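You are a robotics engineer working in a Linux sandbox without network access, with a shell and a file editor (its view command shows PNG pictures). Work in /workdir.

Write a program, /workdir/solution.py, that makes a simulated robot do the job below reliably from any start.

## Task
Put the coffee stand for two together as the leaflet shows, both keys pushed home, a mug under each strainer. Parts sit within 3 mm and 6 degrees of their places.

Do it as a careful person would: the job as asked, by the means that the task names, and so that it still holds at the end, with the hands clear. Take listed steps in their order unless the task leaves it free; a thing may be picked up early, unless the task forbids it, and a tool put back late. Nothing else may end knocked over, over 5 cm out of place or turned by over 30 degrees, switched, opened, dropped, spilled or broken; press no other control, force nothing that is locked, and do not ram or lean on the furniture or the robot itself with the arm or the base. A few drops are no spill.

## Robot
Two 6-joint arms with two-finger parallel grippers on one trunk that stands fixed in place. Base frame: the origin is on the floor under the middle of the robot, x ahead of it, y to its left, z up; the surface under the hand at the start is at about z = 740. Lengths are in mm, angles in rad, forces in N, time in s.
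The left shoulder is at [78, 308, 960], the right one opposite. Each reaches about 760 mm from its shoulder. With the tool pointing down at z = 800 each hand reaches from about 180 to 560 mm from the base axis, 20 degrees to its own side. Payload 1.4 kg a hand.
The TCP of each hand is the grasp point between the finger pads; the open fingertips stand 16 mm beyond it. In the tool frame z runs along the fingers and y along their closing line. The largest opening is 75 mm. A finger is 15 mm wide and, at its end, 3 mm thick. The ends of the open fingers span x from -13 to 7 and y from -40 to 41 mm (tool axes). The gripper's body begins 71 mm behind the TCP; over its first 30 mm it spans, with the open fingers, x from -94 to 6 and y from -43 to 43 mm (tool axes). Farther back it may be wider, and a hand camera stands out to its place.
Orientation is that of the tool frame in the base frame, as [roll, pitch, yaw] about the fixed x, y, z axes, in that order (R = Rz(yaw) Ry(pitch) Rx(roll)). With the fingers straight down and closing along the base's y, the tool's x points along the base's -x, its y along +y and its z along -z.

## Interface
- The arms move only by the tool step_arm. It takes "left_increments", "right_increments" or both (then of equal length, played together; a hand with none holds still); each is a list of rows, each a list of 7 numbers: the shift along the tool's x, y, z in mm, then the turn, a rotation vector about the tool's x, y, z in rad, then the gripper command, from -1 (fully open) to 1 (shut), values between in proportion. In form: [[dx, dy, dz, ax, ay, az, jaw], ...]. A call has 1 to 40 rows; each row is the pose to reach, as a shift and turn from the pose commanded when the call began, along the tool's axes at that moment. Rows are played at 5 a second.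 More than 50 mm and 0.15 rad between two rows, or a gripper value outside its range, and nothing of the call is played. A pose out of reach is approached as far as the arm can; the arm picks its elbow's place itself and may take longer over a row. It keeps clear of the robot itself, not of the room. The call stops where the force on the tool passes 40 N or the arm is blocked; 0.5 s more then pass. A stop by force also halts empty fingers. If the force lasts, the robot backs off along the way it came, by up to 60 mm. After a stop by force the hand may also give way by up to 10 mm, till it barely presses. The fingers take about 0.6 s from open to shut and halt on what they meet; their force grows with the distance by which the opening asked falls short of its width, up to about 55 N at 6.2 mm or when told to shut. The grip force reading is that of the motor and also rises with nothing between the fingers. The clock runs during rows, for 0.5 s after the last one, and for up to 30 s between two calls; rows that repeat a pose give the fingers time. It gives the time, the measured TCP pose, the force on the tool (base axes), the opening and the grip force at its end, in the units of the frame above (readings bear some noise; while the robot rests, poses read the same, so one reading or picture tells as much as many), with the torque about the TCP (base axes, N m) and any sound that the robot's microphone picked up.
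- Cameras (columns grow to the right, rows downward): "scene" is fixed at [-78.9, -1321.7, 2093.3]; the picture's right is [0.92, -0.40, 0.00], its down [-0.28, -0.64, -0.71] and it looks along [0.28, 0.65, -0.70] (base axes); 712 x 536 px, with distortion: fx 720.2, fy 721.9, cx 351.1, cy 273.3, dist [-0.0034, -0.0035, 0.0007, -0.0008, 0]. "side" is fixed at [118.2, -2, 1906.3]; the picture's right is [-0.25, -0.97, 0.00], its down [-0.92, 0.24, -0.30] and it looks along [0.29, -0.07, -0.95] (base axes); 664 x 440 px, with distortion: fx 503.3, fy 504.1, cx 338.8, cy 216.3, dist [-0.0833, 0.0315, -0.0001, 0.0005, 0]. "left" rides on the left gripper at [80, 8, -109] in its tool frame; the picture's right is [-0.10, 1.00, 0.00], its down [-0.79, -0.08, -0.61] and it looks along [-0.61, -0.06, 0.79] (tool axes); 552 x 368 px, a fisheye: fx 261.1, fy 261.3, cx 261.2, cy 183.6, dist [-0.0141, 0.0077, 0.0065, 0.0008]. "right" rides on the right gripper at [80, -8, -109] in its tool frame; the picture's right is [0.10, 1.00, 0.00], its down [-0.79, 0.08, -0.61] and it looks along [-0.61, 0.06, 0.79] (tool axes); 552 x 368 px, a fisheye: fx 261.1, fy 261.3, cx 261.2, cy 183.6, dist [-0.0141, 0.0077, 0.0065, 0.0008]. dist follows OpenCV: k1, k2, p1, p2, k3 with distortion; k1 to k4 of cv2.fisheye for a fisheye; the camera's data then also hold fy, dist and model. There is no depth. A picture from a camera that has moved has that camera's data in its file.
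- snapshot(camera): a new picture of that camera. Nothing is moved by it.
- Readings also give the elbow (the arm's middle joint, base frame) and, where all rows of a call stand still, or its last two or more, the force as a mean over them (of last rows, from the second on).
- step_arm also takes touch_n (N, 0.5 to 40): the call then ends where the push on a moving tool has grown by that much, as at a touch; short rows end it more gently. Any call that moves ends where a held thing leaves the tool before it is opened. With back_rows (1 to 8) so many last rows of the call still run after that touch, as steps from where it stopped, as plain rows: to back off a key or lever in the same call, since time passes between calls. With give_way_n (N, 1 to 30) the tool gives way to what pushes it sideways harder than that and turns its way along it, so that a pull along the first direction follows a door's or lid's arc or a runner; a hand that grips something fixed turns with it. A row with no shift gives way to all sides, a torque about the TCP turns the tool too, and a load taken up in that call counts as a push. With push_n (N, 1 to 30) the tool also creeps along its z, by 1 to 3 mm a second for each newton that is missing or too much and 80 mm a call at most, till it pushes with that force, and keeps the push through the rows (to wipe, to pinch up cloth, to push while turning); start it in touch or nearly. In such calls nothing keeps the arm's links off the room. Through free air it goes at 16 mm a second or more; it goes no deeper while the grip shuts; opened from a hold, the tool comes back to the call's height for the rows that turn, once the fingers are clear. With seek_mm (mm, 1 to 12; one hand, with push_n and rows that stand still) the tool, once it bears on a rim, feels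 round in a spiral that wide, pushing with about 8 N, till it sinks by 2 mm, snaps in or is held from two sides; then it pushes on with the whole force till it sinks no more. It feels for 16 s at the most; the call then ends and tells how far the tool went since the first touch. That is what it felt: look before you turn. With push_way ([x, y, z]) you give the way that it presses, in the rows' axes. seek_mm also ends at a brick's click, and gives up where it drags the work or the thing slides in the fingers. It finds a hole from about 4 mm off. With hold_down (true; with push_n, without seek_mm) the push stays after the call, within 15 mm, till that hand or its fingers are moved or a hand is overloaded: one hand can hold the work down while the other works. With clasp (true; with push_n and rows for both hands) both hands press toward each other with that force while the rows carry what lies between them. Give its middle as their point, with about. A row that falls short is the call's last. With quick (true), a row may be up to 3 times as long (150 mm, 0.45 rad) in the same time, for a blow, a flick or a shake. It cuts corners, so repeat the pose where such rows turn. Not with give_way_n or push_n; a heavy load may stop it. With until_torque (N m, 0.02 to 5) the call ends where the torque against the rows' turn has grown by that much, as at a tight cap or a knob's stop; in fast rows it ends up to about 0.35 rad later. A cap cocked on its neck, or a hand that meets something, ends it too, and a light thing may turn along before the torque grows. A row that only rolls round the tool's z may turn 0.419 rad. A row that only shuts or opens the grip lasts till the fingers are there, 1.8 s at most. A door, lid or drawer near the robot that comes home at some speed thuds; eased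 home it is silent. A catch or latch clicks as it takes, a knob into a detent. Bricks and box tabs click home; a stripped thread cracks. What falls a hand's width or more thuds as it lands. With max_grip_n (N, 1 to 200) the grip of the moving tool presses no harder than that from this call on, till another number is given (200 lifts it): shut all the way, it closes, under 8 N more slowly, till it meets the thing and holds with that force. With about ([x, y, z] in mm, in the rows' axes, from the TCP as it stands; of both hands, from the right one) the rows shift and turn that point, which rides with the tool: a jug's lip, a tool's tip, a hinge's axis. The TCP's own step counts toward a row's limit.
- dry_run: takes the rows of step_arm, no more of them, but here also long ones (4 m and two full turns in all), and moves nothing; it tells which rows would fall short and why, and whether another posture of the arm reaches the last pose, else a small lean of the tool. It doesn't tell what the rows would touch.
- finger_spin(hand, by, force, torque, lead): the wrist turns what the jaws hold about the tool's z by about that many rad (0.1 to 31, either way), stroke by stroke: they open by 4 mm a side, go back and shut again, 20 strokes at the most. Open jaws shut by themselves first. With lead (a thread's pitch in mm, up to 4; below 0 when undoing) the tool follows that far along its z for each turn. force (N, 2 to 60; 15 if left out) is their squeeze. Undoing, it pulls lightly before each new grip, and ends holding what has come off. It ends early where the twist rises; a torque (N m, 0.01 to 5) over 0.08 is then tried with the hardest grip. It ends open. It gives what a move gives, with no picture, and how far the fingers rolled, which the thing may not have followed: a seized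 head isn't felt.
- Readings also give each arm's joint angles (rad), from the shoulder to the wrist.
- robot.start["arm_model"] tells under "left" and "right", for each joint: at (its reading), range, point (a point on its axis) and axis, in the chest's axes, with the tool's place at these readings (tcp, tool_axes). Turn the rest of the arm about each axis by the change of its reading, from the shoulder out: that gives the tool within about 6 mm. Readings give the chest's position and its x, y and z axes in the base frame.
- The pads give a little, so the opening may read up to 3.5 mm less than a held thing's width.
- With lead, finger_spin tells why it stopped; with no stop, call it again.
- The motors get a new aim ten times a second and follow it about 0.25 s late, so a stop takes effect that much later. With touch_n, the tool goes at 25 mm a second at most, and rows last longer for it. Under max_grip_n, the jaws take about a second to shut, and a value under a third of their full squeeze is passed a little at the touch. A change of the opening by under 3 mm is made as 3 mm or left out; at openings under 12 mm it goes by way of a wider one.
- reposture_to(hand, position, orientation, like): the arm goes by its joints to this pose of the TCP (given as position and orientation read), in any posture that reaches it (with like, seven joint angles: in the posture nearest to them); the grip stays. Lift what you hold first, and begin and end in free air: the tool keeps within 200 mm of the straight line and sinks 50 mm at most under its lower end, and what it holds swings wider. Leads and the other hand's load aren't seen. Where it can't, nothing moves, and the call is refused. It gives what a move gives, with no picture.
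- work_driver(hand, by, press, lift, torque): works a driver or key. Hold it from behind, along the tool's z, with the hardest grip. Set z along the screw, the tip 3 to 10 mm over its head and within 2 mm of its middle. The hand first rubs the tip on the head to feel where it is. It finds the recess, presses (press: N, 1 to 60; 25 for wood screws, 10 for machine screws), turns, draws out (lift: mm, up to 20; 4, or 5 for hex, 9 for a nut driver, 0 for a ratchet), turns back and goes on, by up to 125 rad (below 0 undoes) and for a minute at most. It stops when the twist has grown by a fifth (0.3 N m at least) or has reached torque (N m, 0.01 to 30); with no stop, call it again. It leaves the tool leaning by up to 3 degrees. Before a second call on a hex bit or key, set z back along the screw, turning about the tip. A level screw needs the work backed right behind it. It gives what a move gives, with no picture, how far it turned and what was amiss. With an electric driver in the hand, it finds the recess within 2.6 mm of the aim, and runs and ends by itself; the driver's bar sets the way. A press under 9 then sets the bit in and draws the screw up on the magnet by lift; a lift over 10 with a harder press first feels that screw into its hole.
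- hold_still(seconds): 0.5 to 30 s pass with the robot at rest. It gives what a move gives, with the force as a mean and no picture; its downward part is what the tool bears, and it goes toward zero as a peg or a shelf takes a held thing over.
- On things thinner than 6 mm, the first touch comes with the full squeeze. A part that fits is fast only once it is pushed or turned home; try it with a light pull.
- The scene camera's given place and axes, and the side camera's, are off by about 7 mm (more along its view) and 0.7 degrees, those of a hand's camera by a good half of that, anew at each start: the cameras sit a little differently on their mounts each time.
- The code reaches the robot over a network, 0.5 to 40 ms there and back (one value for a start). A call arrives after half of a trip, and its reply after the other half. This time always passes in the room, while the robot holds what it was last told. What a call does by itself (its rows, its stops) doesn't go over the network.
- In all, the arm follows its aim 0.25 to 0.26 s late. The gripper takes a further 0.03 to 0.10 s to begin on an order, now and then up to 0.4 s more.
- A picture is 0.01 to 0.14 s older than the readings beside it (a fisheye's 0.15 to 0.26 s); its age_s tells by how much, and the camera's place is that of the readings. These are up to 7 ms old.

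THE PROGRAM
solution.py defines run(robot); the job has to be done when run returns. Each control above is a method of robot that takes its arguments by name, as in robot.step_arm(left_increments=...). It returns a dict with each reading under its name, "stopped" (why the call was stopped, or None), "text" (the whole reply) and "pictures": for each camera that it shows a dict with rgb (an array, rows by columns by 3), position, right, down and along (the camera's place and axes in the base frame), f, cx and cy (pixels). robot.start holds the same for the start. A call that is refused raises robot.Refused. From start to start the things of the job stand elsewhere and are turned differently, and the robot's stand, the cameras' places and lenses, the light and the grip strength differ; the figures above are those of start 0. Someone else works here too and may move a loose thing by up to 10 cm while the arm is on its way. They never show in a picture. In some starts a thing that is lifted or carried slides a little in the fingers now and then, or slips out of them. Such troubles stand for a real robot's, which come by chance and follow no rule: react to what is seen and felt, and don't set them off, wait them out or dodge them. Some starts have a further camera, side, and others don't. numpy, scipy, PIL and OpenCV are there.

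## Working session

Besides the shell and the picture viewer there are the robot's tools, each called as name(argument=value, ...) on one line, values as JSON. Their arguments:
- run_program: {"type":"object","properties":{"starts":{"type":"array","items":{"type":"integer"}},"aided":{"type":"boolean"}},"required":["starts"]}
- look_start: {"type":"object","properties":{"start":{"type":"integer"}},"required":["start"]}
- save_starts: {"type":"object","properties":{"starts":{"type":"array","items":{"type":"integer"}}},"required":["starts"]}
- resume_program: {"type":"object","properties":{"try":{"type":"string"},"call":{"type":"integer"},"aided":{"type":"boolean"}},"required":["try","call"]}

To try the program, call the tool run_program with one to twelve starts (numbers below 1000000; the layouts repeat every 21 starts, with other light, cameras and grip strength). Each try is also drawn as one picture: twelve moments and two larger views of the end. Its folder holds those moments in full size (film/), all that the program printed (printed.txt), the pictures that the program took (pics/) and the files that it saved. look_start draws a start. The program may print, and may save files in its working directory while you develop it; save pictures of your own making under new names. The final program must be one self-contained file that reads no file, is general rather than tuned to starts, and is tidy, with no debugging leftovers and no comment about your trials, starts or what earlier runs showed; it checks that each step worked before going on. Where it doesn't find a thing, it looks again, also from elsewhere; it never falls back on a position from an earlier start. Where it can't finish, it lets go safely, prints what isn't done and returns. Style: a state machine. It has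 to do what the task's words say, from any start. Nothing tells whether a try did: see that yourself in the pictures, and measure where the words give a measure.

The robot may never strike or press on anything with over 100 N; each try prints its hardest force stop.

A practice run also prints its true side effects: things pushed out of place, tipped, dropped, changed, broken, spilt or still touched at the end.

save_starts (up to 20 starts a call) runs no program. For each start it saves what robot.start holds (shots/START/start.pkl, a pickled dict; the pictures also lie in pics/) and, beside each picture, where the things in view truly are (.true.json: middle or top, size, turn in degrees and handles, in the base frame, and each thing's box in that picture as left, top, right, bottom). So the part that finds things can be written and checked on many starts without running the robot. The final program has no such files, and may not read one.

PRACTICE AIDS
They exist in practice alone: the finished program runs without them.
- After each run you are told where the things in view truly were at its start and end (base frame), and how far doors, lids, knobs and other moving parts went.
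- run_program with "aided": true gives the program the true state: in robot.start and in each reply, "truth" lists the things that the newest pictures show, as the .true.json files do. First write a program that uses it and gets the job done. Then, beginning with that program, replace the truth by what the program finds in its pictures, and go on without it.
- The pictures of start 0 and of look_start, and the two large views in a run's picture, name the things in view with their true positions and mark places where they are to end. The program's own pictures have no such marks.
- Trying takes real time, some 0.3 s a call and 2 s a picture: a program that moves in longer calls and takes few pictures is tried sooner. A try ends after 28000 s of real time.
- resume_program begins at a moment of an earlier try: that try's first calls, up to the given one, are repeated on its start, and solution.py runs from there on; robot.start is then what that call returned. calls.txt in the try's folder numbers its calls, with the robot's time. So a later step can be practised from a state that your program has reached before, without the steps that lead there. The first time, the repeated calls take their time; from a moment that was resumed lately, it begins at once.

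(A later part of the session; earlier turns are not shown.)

```bash
cd /workdir; grep -H -B6 "TROUBLE.*left the fingers" runs/01[4-8]_start*/log.txt | grep -v "LOOK\|TRUTH\|in base" | sed -E 's/runs.0//; s/_start/_/; s/.log.txt//; s/ +/ /g; s/\[ /[/g' | cut -c1-190 | head -90
```

```text
16_1- #523 510.1 r n1 d[0.1 -0.1 -8. ] p[288.4 -70. 770.3] F[1. 1.9 -3.4] g68.1 60.4 
16_1- #524 510.8 r n1 d[-1.7 -0.5 -10.8] p[289.3 -67.8 781.5] F[0.1 0.9 -1.8] g68.1 59.8 
16_1- #525 511.5 r n1 d[0.1 -0.4 -8.5] p[289.2 -68.2 789.8] F[-0.6 -0.2 -1.5] g68.7 0.7 
16_1-STATE #525 t=512 real=719 carry dish
16_1- #526 512.8 r n1 d[0. 0. 0.] p[290.4 -67.5 790.9] F[0.3 -0.2 0.1] g0.0 45.8 
16_1-!! stopped in row 1 (right hand): the held thing left the tool; the commanded pose is now the measured one | right joints allow a turn about the tool's z of: [2.443, -1.745] stopped in 
16_1:TROUBLE the dish has left the fingers
--
16_9-PLAN mug 0.0s right w4 tcp[-25.1 4.1 58.2] z[-0.01 -0.61 -0.8 ] > seat [441.2 108.6 772.2] cost 2.5
16_9-STATE #458 t=488 real=670 bring mug
16_9- #459 491.4 r n12 d[59. 164.3 -106.7] p[652.7 -214.9 838.4] F[1.5 0.1 -1.2] g0.0 40.4 
16_9-!! stopped in row 6 (right hand): the held thing left the tool; the commanded pose is now the measured one | right joints allow a turn about the tool's z of: [1.745, -2.443] stopped in 
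16_9:TROUBLE the mug has left the fingers
--
17_14-PLAN mug 0.1s left w56 tcp[2.1 -0.4 37.6] z[-0.48 0.14 -0.87] > seat [440.3 59.1 772.6] cost 0.8
17_14-STATE #433 t=541 real=711 bring mug
17_14- #434 544.2 l n17 d[141. 111. -137.2] p[317.4 -43.3 867.1] F[0.1 0.6 1. ] g0.0 39.0 
17_14-!! stopped in row 6 (left hand): the held thing left the tool; the commanded pose is now the measured one | left joints allow a turn about the tool's z of: [1.396, -2.793] stopped in r
17_14:TROUBLE the mug has left the fingers
--
17_15- #605 749.1 r n1 d[4.2 0.4 -6.7] p[334.4 -116.4 773. ] F[1.2 -1.3 -2.7] g49.4 60.1 
17_15- #606 749.8 r n1 d[5. 2.6 -8.9] p[334.8 -115.8 784.2] F[-2.3 0.3 -1.1] g49.4 60.1 
17_15- #607 750.6 r n1 d[3.5 2.1 -7.2] p[335.1 -117. 793.3] F[0.6 0.5 -1.7] g50.2 0.0 
17_15-STATE #607 t=751 real=981 carry post
17_15- #608 751.0 r n1 d[0. 0. 0.] p[335.2 -117.1 793.1] F[-2.4 0. 1.1] g0.0 40.5 
17_15-!! stopped in row 1 (right hand): the held thing left the tool; the commanded pose is now the measured one | right joints allow a turn about the tool's z of: [0.524, -3.665] stopped in
17_15:TROUBLE the post has left the fingers
--
18_10-PLAN mug 0.1s right w56 tcp[1.9 1.4 38.1] z[-0.29 -0.3 -0.91] > seat [492.5 6.9 772.6] cost 0.8
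18_10-STATE #302 t=372 real=430 bring mug
18_10- #303 376.0 r n15 d[-162.1 301.2 33.3] p[531.8 -250.2 936.1] F[0.5 0.1 -0.3] g0.0 41.2 
18_10-!! stopped in row 7 (right hand): the held thing left the tool; the commanded pose is now the measured one | right joints allow a turn about the tool's z of: [2.793, -1.396] stopped in
18_10:TROUBLE the mug has left the fingers
--
18_2- #156 205.5 r n1 d[1.7 -0.1 -7.8] p[528.6 -301.2 763.2] F[-6.4 -0.7 -0.5] g68.3 53.4 
18_2- #157 206.2 r n1 d[1.6 -2.9 -12.8] p[531.3 -298.6 774.6] F[-7.9 -1.7 -0.5] g68.3 53.4 
18_2- #158 207.0 r n1 d[2.9 -1. -10.1] p[533. -300.1 785.8] F[-1.4 -1. -0.7] g69.4 0.0 
18_2-STATE #158 t=207 real=272 carry dish
18_2- #159 207.7 r n1 d[0. 0. 0.] p[534.3 -299.3 786.6] F[2.1 0. 0.2] g0.0 40.2 
18_2-!! stopped in row 1 (right hand): the held thing left the tool; the commanded pose is now the measured one | right joints allow a turn about the tool's z of: [3.491, -0.524] stopped in 
18_2:TROUBLE the dish has left the fingers
--
18_2-PLAN mug 0.0s right w56 tcp[3.9 0.7 49. ] z[-0.55 -0.16 -0.82] > seat [494.6 55.4 772.6] cost 0.8
18_2-STATE #473 t=584 real=655 bring mug
18_2- #474 588.2 r n15 d[-365.9 215.4 221.8] p[401.2 -297.4 873.3] F[-1.1 -0.6 0. ] g0.0 32.8 
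18_2-!! stopped in row 5 (right hand): the held thing left the tool; the commanded pose is now the measured one | right joints allow a turn about the tool's z of: [2.967, -1.396] stopped in 
18_2:TROUBLE the mug has left the fingers
```

View /workdir/runs/018_start2/film.png

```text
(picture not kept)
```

```bash
cd /workdir; wc -l src/*; cat src/e_world.py
```

```text
   164 src/a_geometry.py
   264 src/b_shapes.py
   130 src/c_belief.py
   275 src/d_view.py
   353 src/e_world.py
   134 src/f_parts.py
   256 src/g_plan.py
   152 src/h_arm.py
   565 src/m_machine.py
  2293 total

# ---------------------------------------------------------------------------------------------------- world

class Thing:
    """A part of the stand or a fixture. Its status: missing, fixed, loose, held or fitted."""

    def __init__(self, name, shape, belief):
        self.name, self.shape, self.kind, self.status = name, shape, KINDS.get(name), "missing"
        self.frame, self.confirmed, self.looks = Frame(belief, pose(), np.zeros(6)), False, 0
        self.hints, self.decoys = [], []  # poses near which it may well be when it is missing, and where it wasn't

    def put(self, status, local, sigmas, parent=None):
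        self.status = status
        self.frame.put(local, sigmas, parent, self.shape.middle)

    @property
    def pose(self):
        return self.frame.pose

    @property
    def points(self):
        return carry(self.pose, self.shape.skin[:, :3])

    def lose(self, *hints):
        if self.status == "loose":
            self.decoys.append(self.pose)
        self.hints, self.status = list(hints), "missing"


class Limb:
    """What is known of one arm: its linkage, its camera, its fingers and what they hold."""

    def __init__(self, belief, hand, reply):
        self.hand, self.held, self.grasp = hand, None, None
        self.linkage = Linkage(belief, hand, np.zeros(6))
        self.fingers = [Thing("finger", shape, belief) for shape in FINGERS]
        self.read(reply)
        mount = inverse(self.reading) @ camera_pose(reply["pictures"][hand])
        self.camera = Frame(belief, mount, spread((3.5, 2.5, 4.5), 0.4), self.linkage)

    def read(self, reply):
        axes = Rotation.from_euler("xyz", reply[self.hand + "_orientation"]).as_matrix()
        self.reading = pose(reply[self.hand + "_position"], axes)
        self.gap = reply[self.hand + "_finger_gap"]
        self.force = np.array(reply[self.hand + "_contact_force"])
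        self.linkage.moved_to(backward(self.hand, self.reading)[0])
        for side, finger in zip(SIDES, self.fingers):
            finger.put("fixed", shift(y=side * self.gap / 2), spread(0.15, 0.1), self.linkage)

    @property
    def pose(self):
        return self.linkage.pose

    def unload(self):
        self.held, self.linkage.load = None, (0.0, np.zeros(3))

    def hand_and_load(self):
        load = [place_balls(self.held.frame.local, self.held.shape.skin)] if self.held else []
        return loft(hand_balls(self.hand, self.gap), *load)

    def balls(self, tool=None, margin=0):
        """The arm as balls, where it is or with its tool at a pose, and with a margin round all but the fingers."""
        angles = self.linkage.true_angles if tool is None else self.linkage.reach(tool)[0]
        balls = place_balls(self.linkage.stance, arm_balls(self.hand, angles, hand_balls(self.hand, self.gap)))
        balls[len(FINGER_BALLS):, 3] += margin
        return balls


GOOD_FIT = 0.45
WITHIN_REACH = np.any([length(PLAN - waist[:2]) < 840 for waist in WAIST.values()], 0)
FIT_FLOOR = np.diag(spread(0.2, 0.15) ** 2)


class World:
    """The things and the arms as they are believed to be, and how pictures correct that."""

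    def __init__(self, reply):
        self.belief = Belief()
        self.limbs = {hand: Limb(self.belief, hand, reply) for hand in HANDS}
        self.cameras = {hand: limb.camera for hand, limb in self.limbs.items()}
        for name, picture in reply["pictures"].items():
            if name not in HANDS:
                self.cameras[name] = Frame(self.belief, camera_pose(picture), spread((4, 4, 7), 0.5))
        self.table, self.used = np.zeros((2, *PLAN.shape[:2]), np.uint8)  # its top, and where the things came
        self.things, self.still = [], False

    def read(self, reply):
        self.still = False
        for limb in self.limbs.values():
            limb.read(reply)

    def add(self, name, shape):
        self.things.append(Thing(name, shape, self.belief))
        return self.things[-1]

    def present(self):
        return [thing for thing in self.things if thing.status != "missing"]

    def named(self, name):
        return [thing for thing in self.things if thing.name == name]

    def holder(self, part):
        return next((limb for limb in self.limbs.values() if limb.held is part), None)

    def add_fixtures(self):
        """Turns the base's frame to the back, and adds the rests that the board, crest and strainers came on."""
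        base, crest, strainers = self.named("base")[0], self.named("crest")[0], self.named("strainer")
        if (base.pose[:3, 3] - [60, 0, 0]) @ base.pose[:3, Y] < 0:
            base.frame.rename(turn(Z, 180))
        base.status = self.named("leaflet")[0].status = "fixed"
        fill(self.used, loft(*[thing.points for thing in self.present()]), 1)
        self.add("battens", BATTENS).put("fixed", pose(), np.zeros(6), base.frame)
        first, second = (part.pose[:3, 3] for part in strainers)
        rack = pose((first + second) / 2 - [0, 0, 27], rotation(Z, np.arctan2(*(second - first)[1::-1])))
        for name, shape, placed, parts in (("rack", RACK, rack, strainers), ("holder", HOLDER, crest.pose @ shift(z=-4), [crest])):
            fixture = self.add(name, shape)
            fixture.put("fixed", placed, spread((4, 4, 0.5), (0.2, 0.2, 1.5)))
            for part in parts:
                part.put("loose", inverse(placed) @ part.pose, spread((1.5, 1.5, 0.5), (1, 1, 3)), fixture.frame)

    def guess_strainer(self):
        """The strainers come side by side, so the one that is found tells where to look for the other."""
        for found, other in itertools.permutations(self.named("strainer")):
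            if found.status == "loose" and other.status == "missing" and not self.named("rack"):
                other.hints = list(found.pose @ shift(ENDS * 95))

    def hold(self, limb, part, grasp):
        """Notes that a hand has shut on a part, which lines that up with the pads."""
        if self.holder(part):
            self.holder(part).unload()
        astray = to_twist(inverse(limb.pose) @ part.pose @ grasp.tools)
        local = from_twist(astray * [1, 0, 1, 0, 1, 0]) @ inverse(grasp.tools)
        limb.held, limb.grasp, limb.linkage.load = part, grasp, (part.kind.mass, carry(local, [part.shape.middle])[0])
        part.put("held", local, spread(0.5, 0.8 if part.kind.snug else 1.5), limb.linkage)

    def loosen(self, part, share=1.0):
        """Allows for a part's having slid or turned between the pads, which leave flat faces little room to tilt."""
        tilt = 0.6 if part.kind.snug else 2
        part.frame.shake(share * spread((3, 0.7, 3), (tilt, 5, tilt)), inverse(part.frame.local)[:3, 3])

    def in_plain_sight(self, view, thing):
        """Whether most of a thing's outline should show in a view."""
        relative = inverse(view.frame.pose) @ thing.pose
        outline = thing.shape.edges[facing(thing.shape.edges, relative)[0]]
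        shown = visible_edges(view, thing.shape, relative, self.blockers(view.frame)(thing), 0.05)
        return facing(shown, relative)[0].sum() > 0.5 * len(outline)

    def judge(self, view, thing, fit):
        """Confirms a loose thing that fits from near by. One that doesn't fit is doubted, and then given up."""
        close = view.fisheye and apart(thing.pose, view.frame.pose)[0] < 330 + thing.shape.radius
        if fit.quality < GOOD_FIT:
            if (close or not view.fisheye) and thing.kind and self.in_plain_sight(view, thing):
                if close or not thing.confirmed:
                    thing.lose(thing.pose)
                thing.confirmed, thing.looks = False, 0
        elif close and not thing.confirmed and fit.points > 20:
            if merit(view, thing.shape, thing.pose, fit, self.blockers(view.frame)(thing), 1) < 0.25:
                thing.lose()
            else:
                thing.confirmed = not thing.kind or self.turn_right(view, thing) > 4

    def lift(self, part):
        """How far a part has to rise to be clear of what it rests on or in."""
        raised = part.status == "loose" and part.name == "board" and part.pose[Z, 3] > TABLE + 100
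        return 55 if raised else {"strainer": 84, "crest": 30}.get(part.name, 24)

    def stops(self, part):
        """Where a part can be put down for a while: a strainer or the crest in its rest, others on the table."""
        others = [thing for thing in self.present() if thing is not part and thing.status != "held"]
        if part.name == "strainer":
            stops = flat(self.named("rack")[0].pose @ shift(ENDS * 47.5, 0, 27)[:, None] @ ALL_ROUND)
            scene = Scene([thing for thing in others if thing.name != "rack"])
            return stops[scene.clearance(place_balls(stops, part.shape.skin)).min(1) > 4]
        if part.name == "crest":
            return self.named("holder")[0].pose @ shift(z=4) @ BOTH_WAYS
        free = self.table & cv2.dilate(self.used, np.ones((35, 35)))
        for corners in [carry(thing.pose, thing.shape.corners) for thing in others] + TRUNK.solids:
            fill(free, corners, 0)
        room = cv2.distanceTransform(free, cv2.DIST_L2, 5) * CELL
        rest = part.kind.rests[0]
        rest = shift(*-carry(rest, [part.shape.middle])[0, :2]) @ rest
        near = np.min([length(PLAN - waist[:2]) for waist in WAIST.values()], 0) < 540
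        spots = RANDOM.permutation(PLAN[(room > 40) & near])[:8000]
        stops = shift(*spots.T, TABLE) @ turn(Z, RANDOM.uniform(0, 360, len(spots))) @ rest
        rows, columns = cells(carry(stops, part.shape.skin[::3, :3])).T
        return stops[room[rows, columns].min(0) > 28][:260]

    def blockers(self, camera):
        """Everything that can hide something from a camera frame, as a function of the thing that is looked at."""
        solids, balls = self.present(), []
        extra = []
        for limb in self.limbs.values():
            if camera is limb.camera:
                solids += limb.fingers
                extra.append((PALM, limb.pose))
                balls.append(limb.balls()[-14:-3])
            else:
                balls.append(limb.balls() + [0, 0, 0, 3])
        placed = {thing: (thing.shape, thing.pose) for thing in solids}
        return lambda target: Blockers([item for thing, item in placed.items() if thing is not target] + extra,
                                       loft(*balls))

    def relative(self, view, thing):
        """A thing's pose in the camera's frame, and how a twist of it there depends on the belief."""
        placed = thing.pose
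        rows = adjoint(inverse(placed)) @ (thing.frame.jacobian() - view.frame.jacobian())
        return inverse(view.frame.pose) @ placed, rows

    def observe(self, view, things):
        """Fits these things to a picture and learns from it. Gives the fits of those that should show."""
        before = self.belief.mean.copy(), self.belief.covariance.copy()
        for _ in range(3):
            blockers, camera = self.blockers(view.frame), inverse(view.frame.pose)
            shown = {thing: visible_edges(view, thing.shape, camera @ thing.pose, blockers(thing), 3)
                     for thing in things}
            shown = {thing: edges for thing, edges in sorted(shown.items(), key=lambda item: -len(item[1]))
                     if len(edges) >= 12}
            resting = {thing: edges for thing, edges in shown.items() if thing.status != "held"}
            guessed = self.align(view, resting)
            blockers = self.blockers(view.frame)
            fits = {thing: self.measure(view, thing, blockers(thing)) for thing in shown}
            agreeing = sum(fits[thing].points for thing in resting if fits[thing].quality > GOOD_FIT)
            if not guessed or agreeing > 0.5 * sum(map(len, resting.values())):
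                return fits
            self.belief.mean, self.belief.covariance = (values.copy() for values in before)
        blockers = self.blockers(view.frame)
        return {thing: self.measure(view, thing, blockers(thing)) for thing in shown if thing not in resting}

    def align(self, view, shown):
        """Where the camera's pose is still rough, matches all things at once. Tells whether it did."""
        if not shown:
            return False
        anchor = min(shown, key=lambda thing: np.trace(self.belief.about(self.relative(view, thing)[1])[:3, :3]))
        relative, rows = self.relative(view, anchor)
        edges = Edges.joined([edges.moved(inverse(anchor.pose) @ thing.pose) for thing, edges in shown.items()])
        rates, covariance = pixel_rates(view, edges.points, relative).reshape(-1, 6), self.belief.about(rows)
        normal = rates.T @ rates / len(edges)
        if np.trace(normal @ covariance) < 4 ** 2:
            return False
        self.belief.learn(rows, normal, normal @ search(view, edges, relative, covariance), FIT_FLOOR)
        return True

    def measure(self, view, thing, blockers):
        relative, rows = self.relative(view, thing)
        covariance = self.belief.about(rows) + FIT_FLOOR
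        edges = visible_edges(view, thing.shape, relative, blockers, 3)
        fit = fit_edges(view, thing.shape, relative, covariance, blockers, search(view, edges, relative, covariance))
        if fit.quality > GOOD_FIT and len(edges) > 3:
            self.belief.learn(rows, fit.information, fit.pull, roughness(edges.points, inverse(relative)[:3, 3]))
        return fit

    def map_table(self, view):
        """Adds what the view shows of the table's top, within the arms' reach, to the plan of it."""
        wood = (view.from_above(view.likeness["table"], TABLE) > 0.45) & WITHIN_REACH
        wood = cv2.morphologyEx(np.uint8(wood), cv2.MORPH_OPEN, np.ones((9, 9))) | self.table
        if wood.any():
            self.table = cv2.fillConvexPoly(wood, cv2.convexHull(cv2.findNonZero(wood)), 1)

    def unexplained(self, view):
        """The pixels that no known thing accounts for."""
        mask = np.ones(view.rgb.shape[:2], np.uint8)
        solids = [carry(thing.pose, corners) for thing in self.present()
                  for corners in thing.shape.solids[:thing.shape.clear]]
        for limb in self.limbs.values():
            if view.frame is limb.camera:
                solids += [carry(finger.pose, corners) for finger in limb.fingers for corners in finger.shape.solids]
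            else:
                solids += [row[:3] + (row[3] + 10) * np.r_[np.eye(3), -np.eye(3)] for row in limb.balls()]
        for corners in solids + TRUNK.solids * (not view.fisheye):
            pixels = view.pixels(carry(inverse(view.frame.pose), corners))
            if view.shows(pixels).any():
                cv2.fillConvexPoly(mask, cv2.convexHull(pixels.round().astype(np.int32)), 0)
        return mask

    def find(self, view, thing, rests, least):
        """Searches a picture for a missing thing, and takes it as found where a sighting has the least merit."""
        shape, blockers, mask = thing.shape, self.blockers(view.frame)(thing), self.unexplained(view)
        play = spread((5, 5, 5), (1, 1, 6)) if thing.name == "board" else spread((5, 5, 0.4), (0.2, 0.2, 6))
        best = least, None, None, None
        decoys = [decoy for other in self.named(thing.name) for decoy in other.decoys if not view.fisheye]
        for placed in sightings(view, shape, rests, self.table, mask):
            placed, fit = settle(view, shape, placed, play, blockers)
            averted = shape is LEAFLET and placed[:2, Y] @ placed[:2, 3] < 0
            if fit.quality > GOOD_FIT and not averted and all(apart(decoy, placed)[0] > 25 for decoy in decoys):
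                worth = merit(view, shape, placed, fit, blockers, mask) * grounding(view, shape, placed, blockers)
                best = max(best, (worth, placed, fit, play * [12, 12, 1, 1, 1, 1]), key=lambda entry: entry[0])
        for hint in thing.hints if view.fisheye else ():
            placed, fit = settle(view, shape, hint, spread((7, 7, 3), (4, 4, 8)), blockers)
            if fit.quality > GOOD_FIT and fit.points > 30 and not self.taken(thing, placed):
                worth = 0.8 * merit(view, shape, placed, fit, blockers, 1)
                best = max(best, (worth, placed, fit, spread((9, 9, 3), 4)), key=lambda entry: entry[0])
        _, placed, fit, sigmas = best
        if fit:
            thing.put("loose", placed, sigmas)
            self.belief.learn(self.relative(view, thing)[1], fit.information, np.zeros(6), FIT_FLOOR)
            thing.confirmed, thing.looks = False, 0

    def taken(self, thing, placed):
        """Whether another thing of the same kind is known to be at a pose."""
        return any(other.name == thing.name and apart(other.pose, placed)[0] < 15 for other in self.present())

    def turn_right(self, view, thing, trust=0):
        """Turns a thing to that one of its lookalike poses which a picture bears out best. Tells by how much."""
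        blockers, turns = self.blockers(view.frame)(thing), thing.kind.lookalikes
        support = np.r_[trust, np.zeros(len(turns) - 1)]
        for index, placed in enumerate(inverse(view.frame.pose) @ thing.pose @ turns):
            edges = visible_edges(view, thing.shape, placed, blockers, 0.3)
            pixels, normals, steps = view.project(edges, placed)
            support[index] += steps @ (view.pick(view.edge_map(3), view.direction(normals), pixels) - 0.4)
        best = support.argmax()
        if apart(turns[best], pose())[1] > 7:
            frame = thing.frame
            thing.put(thing.status, frame.local @ turns[best], spread((3, 3, 1), (0.5, 0.5, 4)), frame.parent)
            self.measure(view, thing, blockers)
        return support[best] - support[apart(turns[best], turns)[1] > 20].max(initial=-np.inf)


def roughness(points, eye):
    """The covariance that a fit of these edge points has at best. A small thing's distance and turn show poorly."""
    middle, scatter = points.mean(0), np.cov(points.T) + np.eye(3)
    depth = 0.4 * (middle - eye) / np.sqrt(np.trace(scatter))
    floor, change = FIT_FLOOR.copy(), adjoint(pose(middle))
    floor[:3, :3] += np.outer(depth, depth)
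    floor[3:, 3:] += 0.3 ** 2 * np.linalg.inv(np.trace(scatter) * np.eye(3) - scatter)
    return change @ floor @ change.T


def settle(view, shape, placed, sigmas, blockers):
    """Fits a shape near a pose, without learning from it."""
    relative, covariance = inverse(view.frame.pose) @ placed, pivoted(placed, shape.middle, sigmas)
    start = search(view, visible_edges(view, shape, relative, blockers, 3), relative, covariance)
    fit = fit_edges(view, shape, relative, covariance, blockers, start)
    return placed @ from_twist(fit.twist), fit


def merit(view, shape, placed, fit, blockers, unexplained):
    """How strongly a view bears out a fitted shape, by its edges and its colour."""
    camera, points = view.frame.pose, carry(placed, shape.body)
    pixels = view.pixels(carry(inverse(camera), points))
    seen = view.shows(pixels) & ~blockers.hide(camera[:3, 3], points)
    if not seen.any():
        return 0
    colour = view.pick((view.likeness[shape.colour] * unexplained)[None], 0, pixels[seen]).mean()
    return np.sqrt(seen.mean()) * fit.quality * min(1, colour / 0.6)


def grounding(view, shape, placed, blockers):
    """How much of the table's colour shows round a shape's outline."""
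    relative = inverse(view.frame.pose) @ placed
    edges = visible_edges(view, shape, relative, blockers, 3)
    outline, normals, _ = view.project(edges[facing(edges, relative)[0]], relative)
    ground = view.likeness["table"] + view.likeness["teak"] * (shape is STRAINER)
    return min(1, 0.2 + view.pick(ground[None], 0, outline + 5 * normals).mean() / 0.35) if len(outline) else 0
```

```bash
cd /workdir; cat src/f_parts.py; cat src/b_shapes.py
```

```text
# ---------------------------------------------------------------------------------------------------- parts

@dataclass
class Grasps:
    """Poses of the tool in a part's frame. Each has the width that it holds, the opening to come with, a cost,
    and for each of the EXITS whether the open hand gets clear of the part that way."""
    tools: np.ndarray
    widths: np.ndarray
    openings: np.ndarray
    costs: np.ndarray
    exits: np.ndarray

    def __getitem__(self, chosen):
        return Grasps(*(values[chosen] for values in vars(self).values()))

    def __add__(self, other):
        return Grasps(*map(np.concatenate, zip(vars(self).values(), vars(other).values())))

    def __len__(self):
        return len(self.tools)


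EXITS = np.array([rotation(Y, np.radians(angle))[:, Z] * -way for way in (58, 38) for angle in (0, 35, 70, -35)])


def pinches(frames, width, opening, cost=0.0, depths=(0,), tilts=np.arange(0, 360, 5)):
    """Grasps that close along the y axes of some frames, from all round, with their middles so far along the pads."""
    tilt, roll, depth = grid(tilts, (0, 180), depths)
    tools = flat(flat(frames)[:, None] @ (turn(Y, tilt) @ turn(Z, roll) @ shift(1.5, 0, -depth)))
    costs = np.add.outer(np.broadcast_to(cost, len(flat(frames))), 0.06 * (depth - min(depths))).ravel()
    ones = np.ones(len(tools))
    return Grasps(tools, width * ones, opening * ones, costs, np.ones((len(tools), len(EXITS)), bool))


def keeping_off(shape, least, grasps):
    """Those grasps in which the shut hand leaves a shape at least so much room."""
    balls = place_balls(grasps.tools, hand_balls("left", grasps.widths))
    return grasps[(shape.distance(balls[..., :3]) - balls[..., 3]).min(1) > least]


@dataclass(eq=False)
class Kind:
    """A kind of part."""
    name: str
    shape: Shape
    mass: float              # in kg
    rests: np.ndarray        # how it may lie over the table's top; the usual way comes first
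    twins: np.ndarray        # the turns that leave it the same
    lookalikes: np.ndarray   # the turns that leave it nearly the same
    entry: tuple             # where it sets out for its seat, in its own frame
    engagement: float        # how far it still has to go when it meets the seat's rim
    candidates: Grasps
    snug: bool = False       # whether its seat guides it
    host: str = "base"       # the part that its seat goes by
    short: float = 0         # how far from home the fingers have to leave it
    allowance: float = 3     # how far from its place it may be measured

    @cached_property
    def grasps(self):
        """The candidates whose open hand can come in clear of the part."""
        def clear(grasps, offset, least):
            balls = place_balls(grasps.tools @ pose(offset), hand_balls("left", grasps.openings))
            room = self.shape.distance(balls[..., :3]) - balls[..., 3]
            return (room.min(1) > least) & (room[:, len(FINGER_BALLS):].min(1) > 8)

        kept = []
        for some in np.array_split(np.arange(len(self.candidates)), len(self.candidates) // 500 + 1):
            grasps = self.candidates[some]
            grasps = grasps[clear(grasps, (0, 0, 0), 1.8)]
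            for index, way in enumerate(EXITS):
                for share, least in ((1, 10), (0.2, 1.8), (0.5, 1.8)):
                    left = np.flatnonzero(grasps.exits[:, index])
                    grasps.exits[left, index] = clear(grasps[left], share * way, least)
            kept.append(grasps[grasps.exits.any(1)])
        return sum(kept[1:], kept[0])


ALL_ROUND = turn(Z, np.arange(0, 360, 15))
BOTH_WAYS = turn(Z, [0, 180])
CROSSWISE = turn(Z, 90)
FROM_ABOVE = np.arange(120, 241, 5)
POST_HOLDS = np.arange(40, 190, 24)
GRIP_HOLDS = shift(0, [-60, -72], 84)[:, None] @ turn(Y, np.arange(0, 180, 10)) @ CROSSWISE
ENDS = np.array(SIDES)
SAME = pose()[None]
ANY_WAY = turn(Z, np.arange(0, 360, 5))
KINDS = {kind.name: kind for kind in (
    Kind("dish", DISH, 0.06, rests=SAME, twins=ALL_ROUND, lookalikes=SAME, entry=(0, 0, 22), engagement=5,
         candidates=pinches(shift(z=14) @ ALL_ROUND[:12], 70, 75, 0, (8, 11))
         + pinches(ALL_ROUND @ shift(0, 33, 13), 4, 26, 1.5, (10,), FROM_ABOVE)),
    Kind("mug", MUG, 0.08, rests=SAME, twins=SAME, lookalikes=ANY_WAY, entry=(0, 0, 30), engagement=12,
         candidates=keeping_off(Shape("blue", MUG_HANDLE), 4, pinches(shift(z=[38, 50])[:, None] @ ALL_ROUND[:12], 56, 74)
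                                + pinches(ALL_ROUND @ shift(0, 26.5, 56), 4, 26, 1.5, (6,), FROM_ABOVE)), allowance=2.3),
    Kind("post", POST, 0.12, rests=shift(z=9) @ turn(Y, [-90]), twins=BOTH_WAYS,
         lookalikes=shift(z=[0, 215, 234]) @ turn(X, [0, 180, 180]), entry=(0, 0, 36), engagement=20,
         candidates=pinches(shift(z=POST_HOLDS), 50, 68, np.abs(POST_HOLDS - 112) / 120, (10, 13))
         + pinches(shift(z=POST_HOLDS) @ CROSSWISE, 18, 45, np.abs(POST_HOLDS - 112) / 120), snug=True),
    Kind("board", BOARD, 0.18, rests=shift(z=[0, 12]), twins=SAME, lookalikes=BOTH_WAYS, entry=(0, 0, 55), engagement=39,
         candidates=pinches(shift(z=7) @ CROSSWISE, 40, 60, 0, (4, 8, 13))
         + pinches(shift(ENDS * 125.5, 0, 7) @ CROSSWISE, 65, 75, 1.5, (4, 8, 13))
         + pinches(shift(*grid(ENDS * CUP_X, ENDS * 46, [7])), 18, 42, 1.5, (4, 8, 13)), snug=True),
    Kind("key", KEY, 0.01, rests=SAME, twins=SAME, lookalikes=BOTH_WAYS, entry=(-27, 0, 0), engagement=13,
         candidates=pinches(shift([-16, -20], 0, 12), 18, 36, [0, 0.2], (6, 10))
         + pinches(shift(-16, 0, 12) @ turn(Z, [-42, 42]), 24, 42, 1.5, (6, 10))
         + pinches(shift(z=5) @ CROSSWISE, 48, 66, 2, (12, 14))
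         + keeping_off(KEY, -1, pinches(shift(4, 0, 7), 8, 28, 0.7, (10, 13))), snug=True, host="post", short=17, allowance=1.8),
    Kind("crest", CREST, 0.02, rests=shift(z=[4]), twins=BOTH_WAYS, lookalikes=SAME, entry=(0, 0, 25), engagement=12,
         candidates=pinches(shift([0, -20, 20, -32, 32], 0, [54, 48, 48, 34, 34]), 8, 30, [0, 0.2, 0.2, 0.5, 0.5], (0, 7)),
         snug=True, host="board"),
    Kind("strainer", STRAINER, 0.03, rests=shift(z=[27]), twins=SAME, lookalikes=ANY_WAY, entry=(0, 0, 82), engagement=40,
         candidates=keeping_off(STRAINER, -1, pinches(GRIP_HOLDS, 12, 36, 0, (6,), np.arange(0, 360, 10))),
         host="board", allowance=2.5))}

# In the frame of a key's seat: pinches of its head against the tenon. They lean, so that the inner fingertip is
# over the blade and the outer one low on the head. They begin wide open and farther out, so that the inner finger
# stays by the tenon while the outer one pushes.
PINCH_LINE = shift(6, 0, 22.5) @ turn(Y, -9)
KEY_PINCHES = pinches(PINCH_LINE @ shift(-15) @ CROSSWISE, 29.5, 46, 0, (13,), np.arange(100, 261, 10))
KEY_PINCHES.costs += 2 * (1 + KEY_PINCHES.tools[:, Z, Z])
KEY_REACHES = replace(KEY_PINCHES, tools=pose(-17.5 * PINCH_LINE[:3, X]) @ KEY_PINCHES.tools,
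                      openings=np.full(len(KEY_PINCHES), 75.0))

# The leaflet's steps: each part's seat in the frame of the base, whose y axis points to the back.
FOOT, SHELF = 13.0, 222.0
STEPS = (
    ("dish", shift(ENDS * CUP_X, 0, 28)),
    ("mug", shift(ENDS * CUP_X, 0, 32.5) @ turn(Z, -90)),
    ("post", shift(ENDS * POST_X, 0, FOOT)),
    ("board", shift(z=[SHELF - 14])),
    ("key", BOTH_WAYS @ shift(-POST_X, 0, SHELF)),
    ("crest", shift(0, [CREST_Y], SHELF - 12)),
    ("strainer", shift(ENDS * CUP_X, 0, SHELF - 70)))

# --------------------------------------------------------------------------------------------------- shapes

def oblong(half_x, half_y, z, x=0, y=0):
    return np.array([[x + a * half_x, y + b * half_y, z] for a, b in ((-1, -1), (1, -1), (1, 1), (-1, 1))], float)


def circle(radius, z, x=0, y=0, corners=40):
    angles = np.arange(corners) * 2 * np.pi / corners
    return np.c_[x + radius * np.cos(angles), y + radius * np.sin(angles), np.full(corners, z)]


def box(x, y, z):
    return np.array(list(itertools.product(x, y, z)), float)


def loft(*sections):
    return np.vstack(sections)


def rod(start, end, radius, corners=12):
    axis = unit(np.subtract(end, start).astype(float))
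    across = unit(np.cross(axis, [0.6, 0.64, 0.48]))
    ring = circle(radius, 0, corners=corners)[:, :2] @ np.array([across, np.cross(axis, across)])
    return loft(ring + start, ring + end)


def ball(centre, radius):
    return loft(*[circle(radius * np.cos(angle), radius * np.sin(angle), corners=12)
                  for angle in np.radians(np.arange(-75, 76, 30))])[:, [X, Z, Y]] + centre


def faces(corners):
    return np.unique(ConvexHull(corners).equations.round(5), axis=0)


class Bore:
    """A hole that is cut from a rim into a shape, along a vector; it is blind or goes through."""

    def __init__(self, rim, way, through=True):
        way = np.array(way, float)
        beyond = unit(way) * 200
        self.faces = faces(loft(rim - beyond, rim + way + beyond * through))
        self.rims = [(rim, -unit(way)), (rim + way, unit(way))][:1 + through]


class Shape:
    """Convex solids less some bores. Vague solids are in the way like the others, but show no clear edges."""

    def __init__(self, colour, solids, bores=(), vague=()):
        self.colour, self.solids, self.clear = colour, [*solids, *vague], len(solids)
        self.faces = [faces(corners) for corners in self.solids]
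        self.bores = bores
        self.corners = np.vstack(self.solids)
        self.low, self.high = self.corners.min(0), self.corners.max(0)
        self.middle, self.radius = (self.low + self.high) / 2, length(self.high - self.low) / 2

    def creases(self):
        """Every edge: its ends, the normals of its two faces and the solid that it belongs to."""
        for index, corners in enumerate(self.solids):
            hull = ConvexHull(corners)
            for face, neighbours in enumerate(hull.neighbors):
                for corner, other in enumerate(neighbours):
                    normals = hull.equations[[face, other], :3]
                    if other > face and normals[0] @ normals[1] < 0.99999:
                        yield *corners[np.delete(hull.simplices[face], corner)], *normals, index
        for bore in self.bores:
            for rim, normal in bore.rims:
                for start, end in zip(rim, np.roll(rim, 1, 0)):
                    yield start, end, normal, unit(np.cross(normal, start - end)) * np.sign(
                        np.cross(normal, start - end) @ (rim.mean(0) - start)), 0

    @cached_property
    def frame_work(self):
        """Points about 1.5 mm apart along all edges, each with its step, its two normals and its solid."""
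        rows = []
        for start, end, first, second, solid in self.creases():
            count = max(1, round(length(end - start) / 1.5))
            step = (end - start) / count
            rows += [np.r_[start + (k + 0.5) * step, step, first, second, solid] for k in range(count)]
        rows = np.array(rows)
        for a, b in ((0.3, -0.15), (-0.15, 0.3)):
            rows = rows[self.distance(rows[:, :3] + a * rows[:, 6:9] + b * rows[:, 9:12]) > 0.05]
        return rows

    @cached_property
    def edges(self):
        return Edges(*np.hsplit(self.frame_work[self.frame_work[:, 12] < self.clear, :12], 4))

    @cached_property
    def skin(self):
        """Balls of no size, about 12 mm apart, that stand for the shape in tests for collisions."""
        lattice = np.stack(grid(*[np.linspace(a, b, int((b - a) / 14) + 2) for a, b in zip(self.low, self.high)]), 1)
        points = loft(self.corners, self.frame_work[:, :3], lattice[self.distance(lattice) < 0.1])
        points = points[np.unique(np.round(points / 12), axis=0, return_index=True)[1]]
        return np.c_[points, np.zeros(len(points))]

    @cached_property
    def body(self):
        """Some points inside the first solid, whose colour the shape goes by."""
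        points = RANDOM.uniform(self.solids[0].min(0), self.solids[0].max(0), (2000, 3))
        return points[self.distance(points) < -0.5][:40]

    def distance(self, points):
        """The signed distance of points from the shape; it errs on the short side."""
        def beyond(planes):
            return (points @ planes[:, :3].T + planes[:, 3]).max(-1)

        result = np.min([beyond(planes) for planes in self.faces], 0)
        for bore in self.bores:
            result = np.maximum(result, -beyond(bore.faces))
        return result

    def hides(self, eye, points, swell):
        """Which points the shape, grown by swell, hides from the eye."""
        def passage(planes, growth):
            speed = (points - eye) @ planes[:, :3].T
            share = (growth - planes[:, :3] @ eye - planes[:, 3]) / np.where(speed == 0, 1e-12, speed)
            return np.where(speed < 0, share, 0).max(1), np.where(speed >= 0, share, 1).min(1)

        hidden = np.zeros(len(points), bool)
        gaps = [passage(bore.faces, -swell) for bore in self.bores]
        for planes in self.faces:
            enters, leaves = passage(planes, swell)
            blocked = enters < leaves
            for opens, closes in gaps:
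                blocked &= (opens > enters) | (closes < leaves)
            hidden |= blocked
        return hidden


@dataclass
class Edges:
    points: np.ndarray
    steps: np.ndarray
    first: np.ndarray
    second: np.ndarray

    def __getitem__(self, chosen):
        return Edges(*(values[chosen] for values in vars(self).values()))

    def __len__(self):
        return len(self.points)

    def moved(self, by):
        axes = by[:3, :3].T
        return Edges(carry(by, self.points), self.steps @ axes, self.first @ axes, self.second @ axes)

    @staticmethod
    def joined(parts):
        return Edges(*map(np.concatenate, zip(*[vars(part).values() for part in parts])))


# Colours against the table's, in logarithms (brightness, red to green, green to blue): in glare, in shade, scatter.
COLOURS = {
    "table": ((0.5, -0.05, -0.08), (-0.9, 0.09, 0.13), 0.03),
    "teak": ((-0.1, 0.14, -0.1), (-1.0, 0.34, 0.25), 0.045),
    "rosewood": ((-0.3, 0.1, -0.29), (-1.0, 0.55, -0.16), 0.05),
    "ebony": ((-0.7, 0.02, -0.26), (-1.6, 0.15, -0.08), 0.06),
    "clay": ((-0.1, 0.2, -0.15), (-1.1, 0.68, 0.4), 0.1),
    "red": ((-0.2, 0.65, -0.1), (-0.6, 1.15, 0.65), 0.16),
    "blue": ((-0.3, -0.2, -0.58), (-0.7, -0.7, -1.0), 0.1),
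    "white": ((0.8, -0.17, -0.32), (-0.1, -0.12, -0.24), 0.04),
    "grey": ((-0.6, -0.18, -0.34), (-1.8, -0.17, -0.33), 0.04),
}

SIDES = (-1, 1)
CUP_X, POST_X, CREST_Y = 56.0, 125.0, 42.5
BASE = Shape(
    "rosewood", [box((-155, 155), (-70, 70), (0, 33))],
    [Bore(circle(36.5, 33, side * CUP_X), (0, 0, -5), through=False) for side in SIDES]
    + [Bore(oblong(6.3, 15.4, 33, side * POST_X), (0, 0, -21), through=False) for side in SIDES])
BOARD = Shape(
    "teak", [box((-105, 105), (-55, 55), (0, 14)), box((-158, 158), (-26, 26), (0, 14))],
    [Bore(circle(37, 14, side * CUP_X), (0, 0, -14)) for side in SIDES]
    + [Bore(oblong(6.5, 15.5, 14, side * POST_X), (0, 0, -14)) for side in SIDES]
    + [Bore(oblong(10.5, 4.3, 14, 0, CREST_Y), (0, 0, -14))])
POST = Shape(
    "teak", [box((-9, 9), (-25, 25), (20, 195)), loft(oblong(5, 14, 0), oblong(6, 15, 1.7), oblong(6, 15, 20)),
             loft(oblong(6, 15, 195), oblong(6, 15, 231), oblong(4.2, 13, 234))],
    [Bore(np.array([[6, -4.3, 209], [6, 4.3, 209], [6, 4.3, 223], [6, -4.3, 223]]), (-12, 0, 0))])
KEY = Shape(
    "ebony", [box((-24, -6), (-9, 9), (0, 20)),
              loft(box((-6, 15.5), (-4, 4), (0, 12)), box([24], (-2.2, 2.2), (0, 7.3)))])
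CREST = Shape(
    "red", [loft(*[box((-x, x), (-4, 4), [z]) for x, z in ((40, 12), (40, 37.5), (26, 56.3), (1, 64))]),
            loft(oblong(8.8, 3, 0), oblong(10, 4, 1.5), oblong(10, 4, 12))])
DISH = Shape("clay", [loft(circle(33.6, 0), circle(35, 16))], [Bore(circle(31.5, 16), (0, 0, -12), through=False)])
MUG_HANDLE = [ball((x, 0, z), 2.8) for x, z in ((27, 51), (43.2, 49.5), (47, 42.8), (46, 22.2), (27, 13.8))]
MUG = Shape(
    "blue", [loft(circle(27.7, 0.5), circle(27.7, 60)), loft(*map(circle, (28.1, 28.4, 28, 27.1), (59.8, 60.6, 61.4, 62))),
             *map(loft, MUG_HANDLE, MUG_HANDLE[1:])],
    [Bore(circle(25, 62), (0, 0, -59), through=False)])
STRAINER = Shape(
    "white", [loft(circle(42, 70), circle(42, 74)), rod((0, -52, 84), (0, -86, 84), 6, 16)],
    [Bore(circle(31.6, 74), (0, 0, -4), through=False)],
    [loft(*[circle(r, z, corners=20) for r, z in ((33, 70), (25.5, 27), (10.5, 0))])])
RACK = Shape(
    "table", [], [Bore(circle(37, 97, side * 47.5), (0, 0, -12)) for side in SIDES],
    [box((-98, 98), (-47, 47), (85, 97)), box((-98, -86), (-47, 47), (0, 85)), box((86, 98), (-47, 47), (0, 85))])
HOLDER = Shape("table", [], [], [box((-45, 45), (5, 15), (0, 20)), box((-45, 45), (-15, -5), (0, 20)),
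                                 box((-56, 56), (-15, 15), (0, 3.5))])
BATTENS = Shape("table", [], [], [box(x, (105, 205), (0, 11.5)) for x in ((-105, -95), (-18, 18), (95, 105))])
LEAFLET = Shape("white", [carry(shift(z=4.5) @ turn(X, 59), box((-210, 210), (0, 297), (-2, 0)))])
TRUNK = Shape("grey", [], [], [box((-80, 165), (-425, 425), (790, 875)), rod((-50, 0, 865), (-50, 0, 1900), 45),
                               *[rod(waist - [0, 0, 95], waist + [0, 0, 30], 55) for waist in WAIST.values()]])

# A finger as cross-sections along the tool's z: z, its span in x, and its span outward from the pad.
FINGER = np.array([[15.9, -5.1, 5.5, 0.5, 3.3], [9, -9.5, 6.3, 0.1, 4.2], [0, -18.8, 5.9, 0.5, 5.7],
                   [-18, -32.8, 7, 1.1, 9.1], [-38, -50.6, 6.9, 2.3, 18], [-50, -70, 7, 3, 22.7],
                   [-62, -90, 7, 2, 24.5]])
FINGERS = [Shape("grey", [loft(*[box(row[1:3], side * row[3:], row[:1]) for row in FINGER[k:k + 2]])
                          for k in range(len(FINGER) - 1)]) for side in SIDES]
PALM = Shape("grey", [box((-94, 8), (-50, 50), (-95, -57))])


def string(start, end, radius, count):
    """Balls (x, y, z, radius) in a row."""
    centres = np.linspace(start, end, count, axis=-2)
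    return np.concatenate([centres, np.full(centres.shape[:-1] + (1,), float(radius))], -1)


def finger_balls(side):
    rows = []
    for z, count in ((14.5, 3), (9, 4), (2, 4), (-7, 4), (-18, 4), (-32, 4), (-46, 4), (-62, 4)):
        low, high, thick = (np.interp(-z, -FINGER[:, 0], FINGER[:, k]) for k in (1, 2, 4))
        radius, low, high = thick / 2, min(low, -7), max(high, 7)
        rows.append(string([low + radius, side * radius, z], [high - radius, side * radius, z], radius, count))
    return loft(*rows)


FINGER_BALLS = loft(*map(finger_balls, SIDES))
HAND_BALLS = loft(
    *[string([x, -28, -86], [x, 28, -86], 17, 4) for x in (-78, -44, -10)],
    string([-44, 0, -112], [-44, 0, -170], 33, 3), string([0, 0, -115], [60, 0, -117], 8, 4))
CAMERA_BALL = {"left": [86, 8, -117, 18], "right": [86, -8, -117, 18]}


def hand_balls(hand, gap):
    """The gripper, for each opening, as balls in the tool's frame; its fingers come first."""
    balls = loft(FINGER_BALLS, HAND_BALLS, CAMERA_BALL[hand])
    outward = np.zeros_like(balls)
    outward[:len(FINGER_BALLS), Y] = np.sign(FINGER_BALLS[:, Y]) / 2
    return balls + np.multiply.outer(gap, outward)


def link_balls(points, directions):
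    """The arm from its shoulder to its wrist as balls, given the joints' points and axes."""
    shoulder, elbow, pitch, wrist = np.moveaxis(points[..., 1:5, :], -2, 0)
    across, up = directions[..., 1, :], directions[..., 4, :]
    knuckle = elbow + 0.057 * (pitch - elbow) + 0.231 * np.cross(pitch - elbow, across)
    return np.concatenate([string(0.35 * shoulder + 0.65 * elbow, elbow, 42, 4), string(knuckle, pitch, 37, 7),
                           string(wrist, wrist + 70 * up, 40, 3)], -2)


def place_balls(poses, balls):
    centres = carry(poses, balls[..., :3])
    return np.concatenate([centres, np.broadcast_to(balls[..., 3:], centres.shape[:-1] + (1,))], -1)


def arm_balls(hand, angles, in_hand):
    """The balls that ride with the tool, then those of the links, at these joint angles."""
    tool, points, directions = forward(hand, angles)
    return np.concatenate([place_balls(tool, in_hand), link_balls(points, directions)], -2)
```

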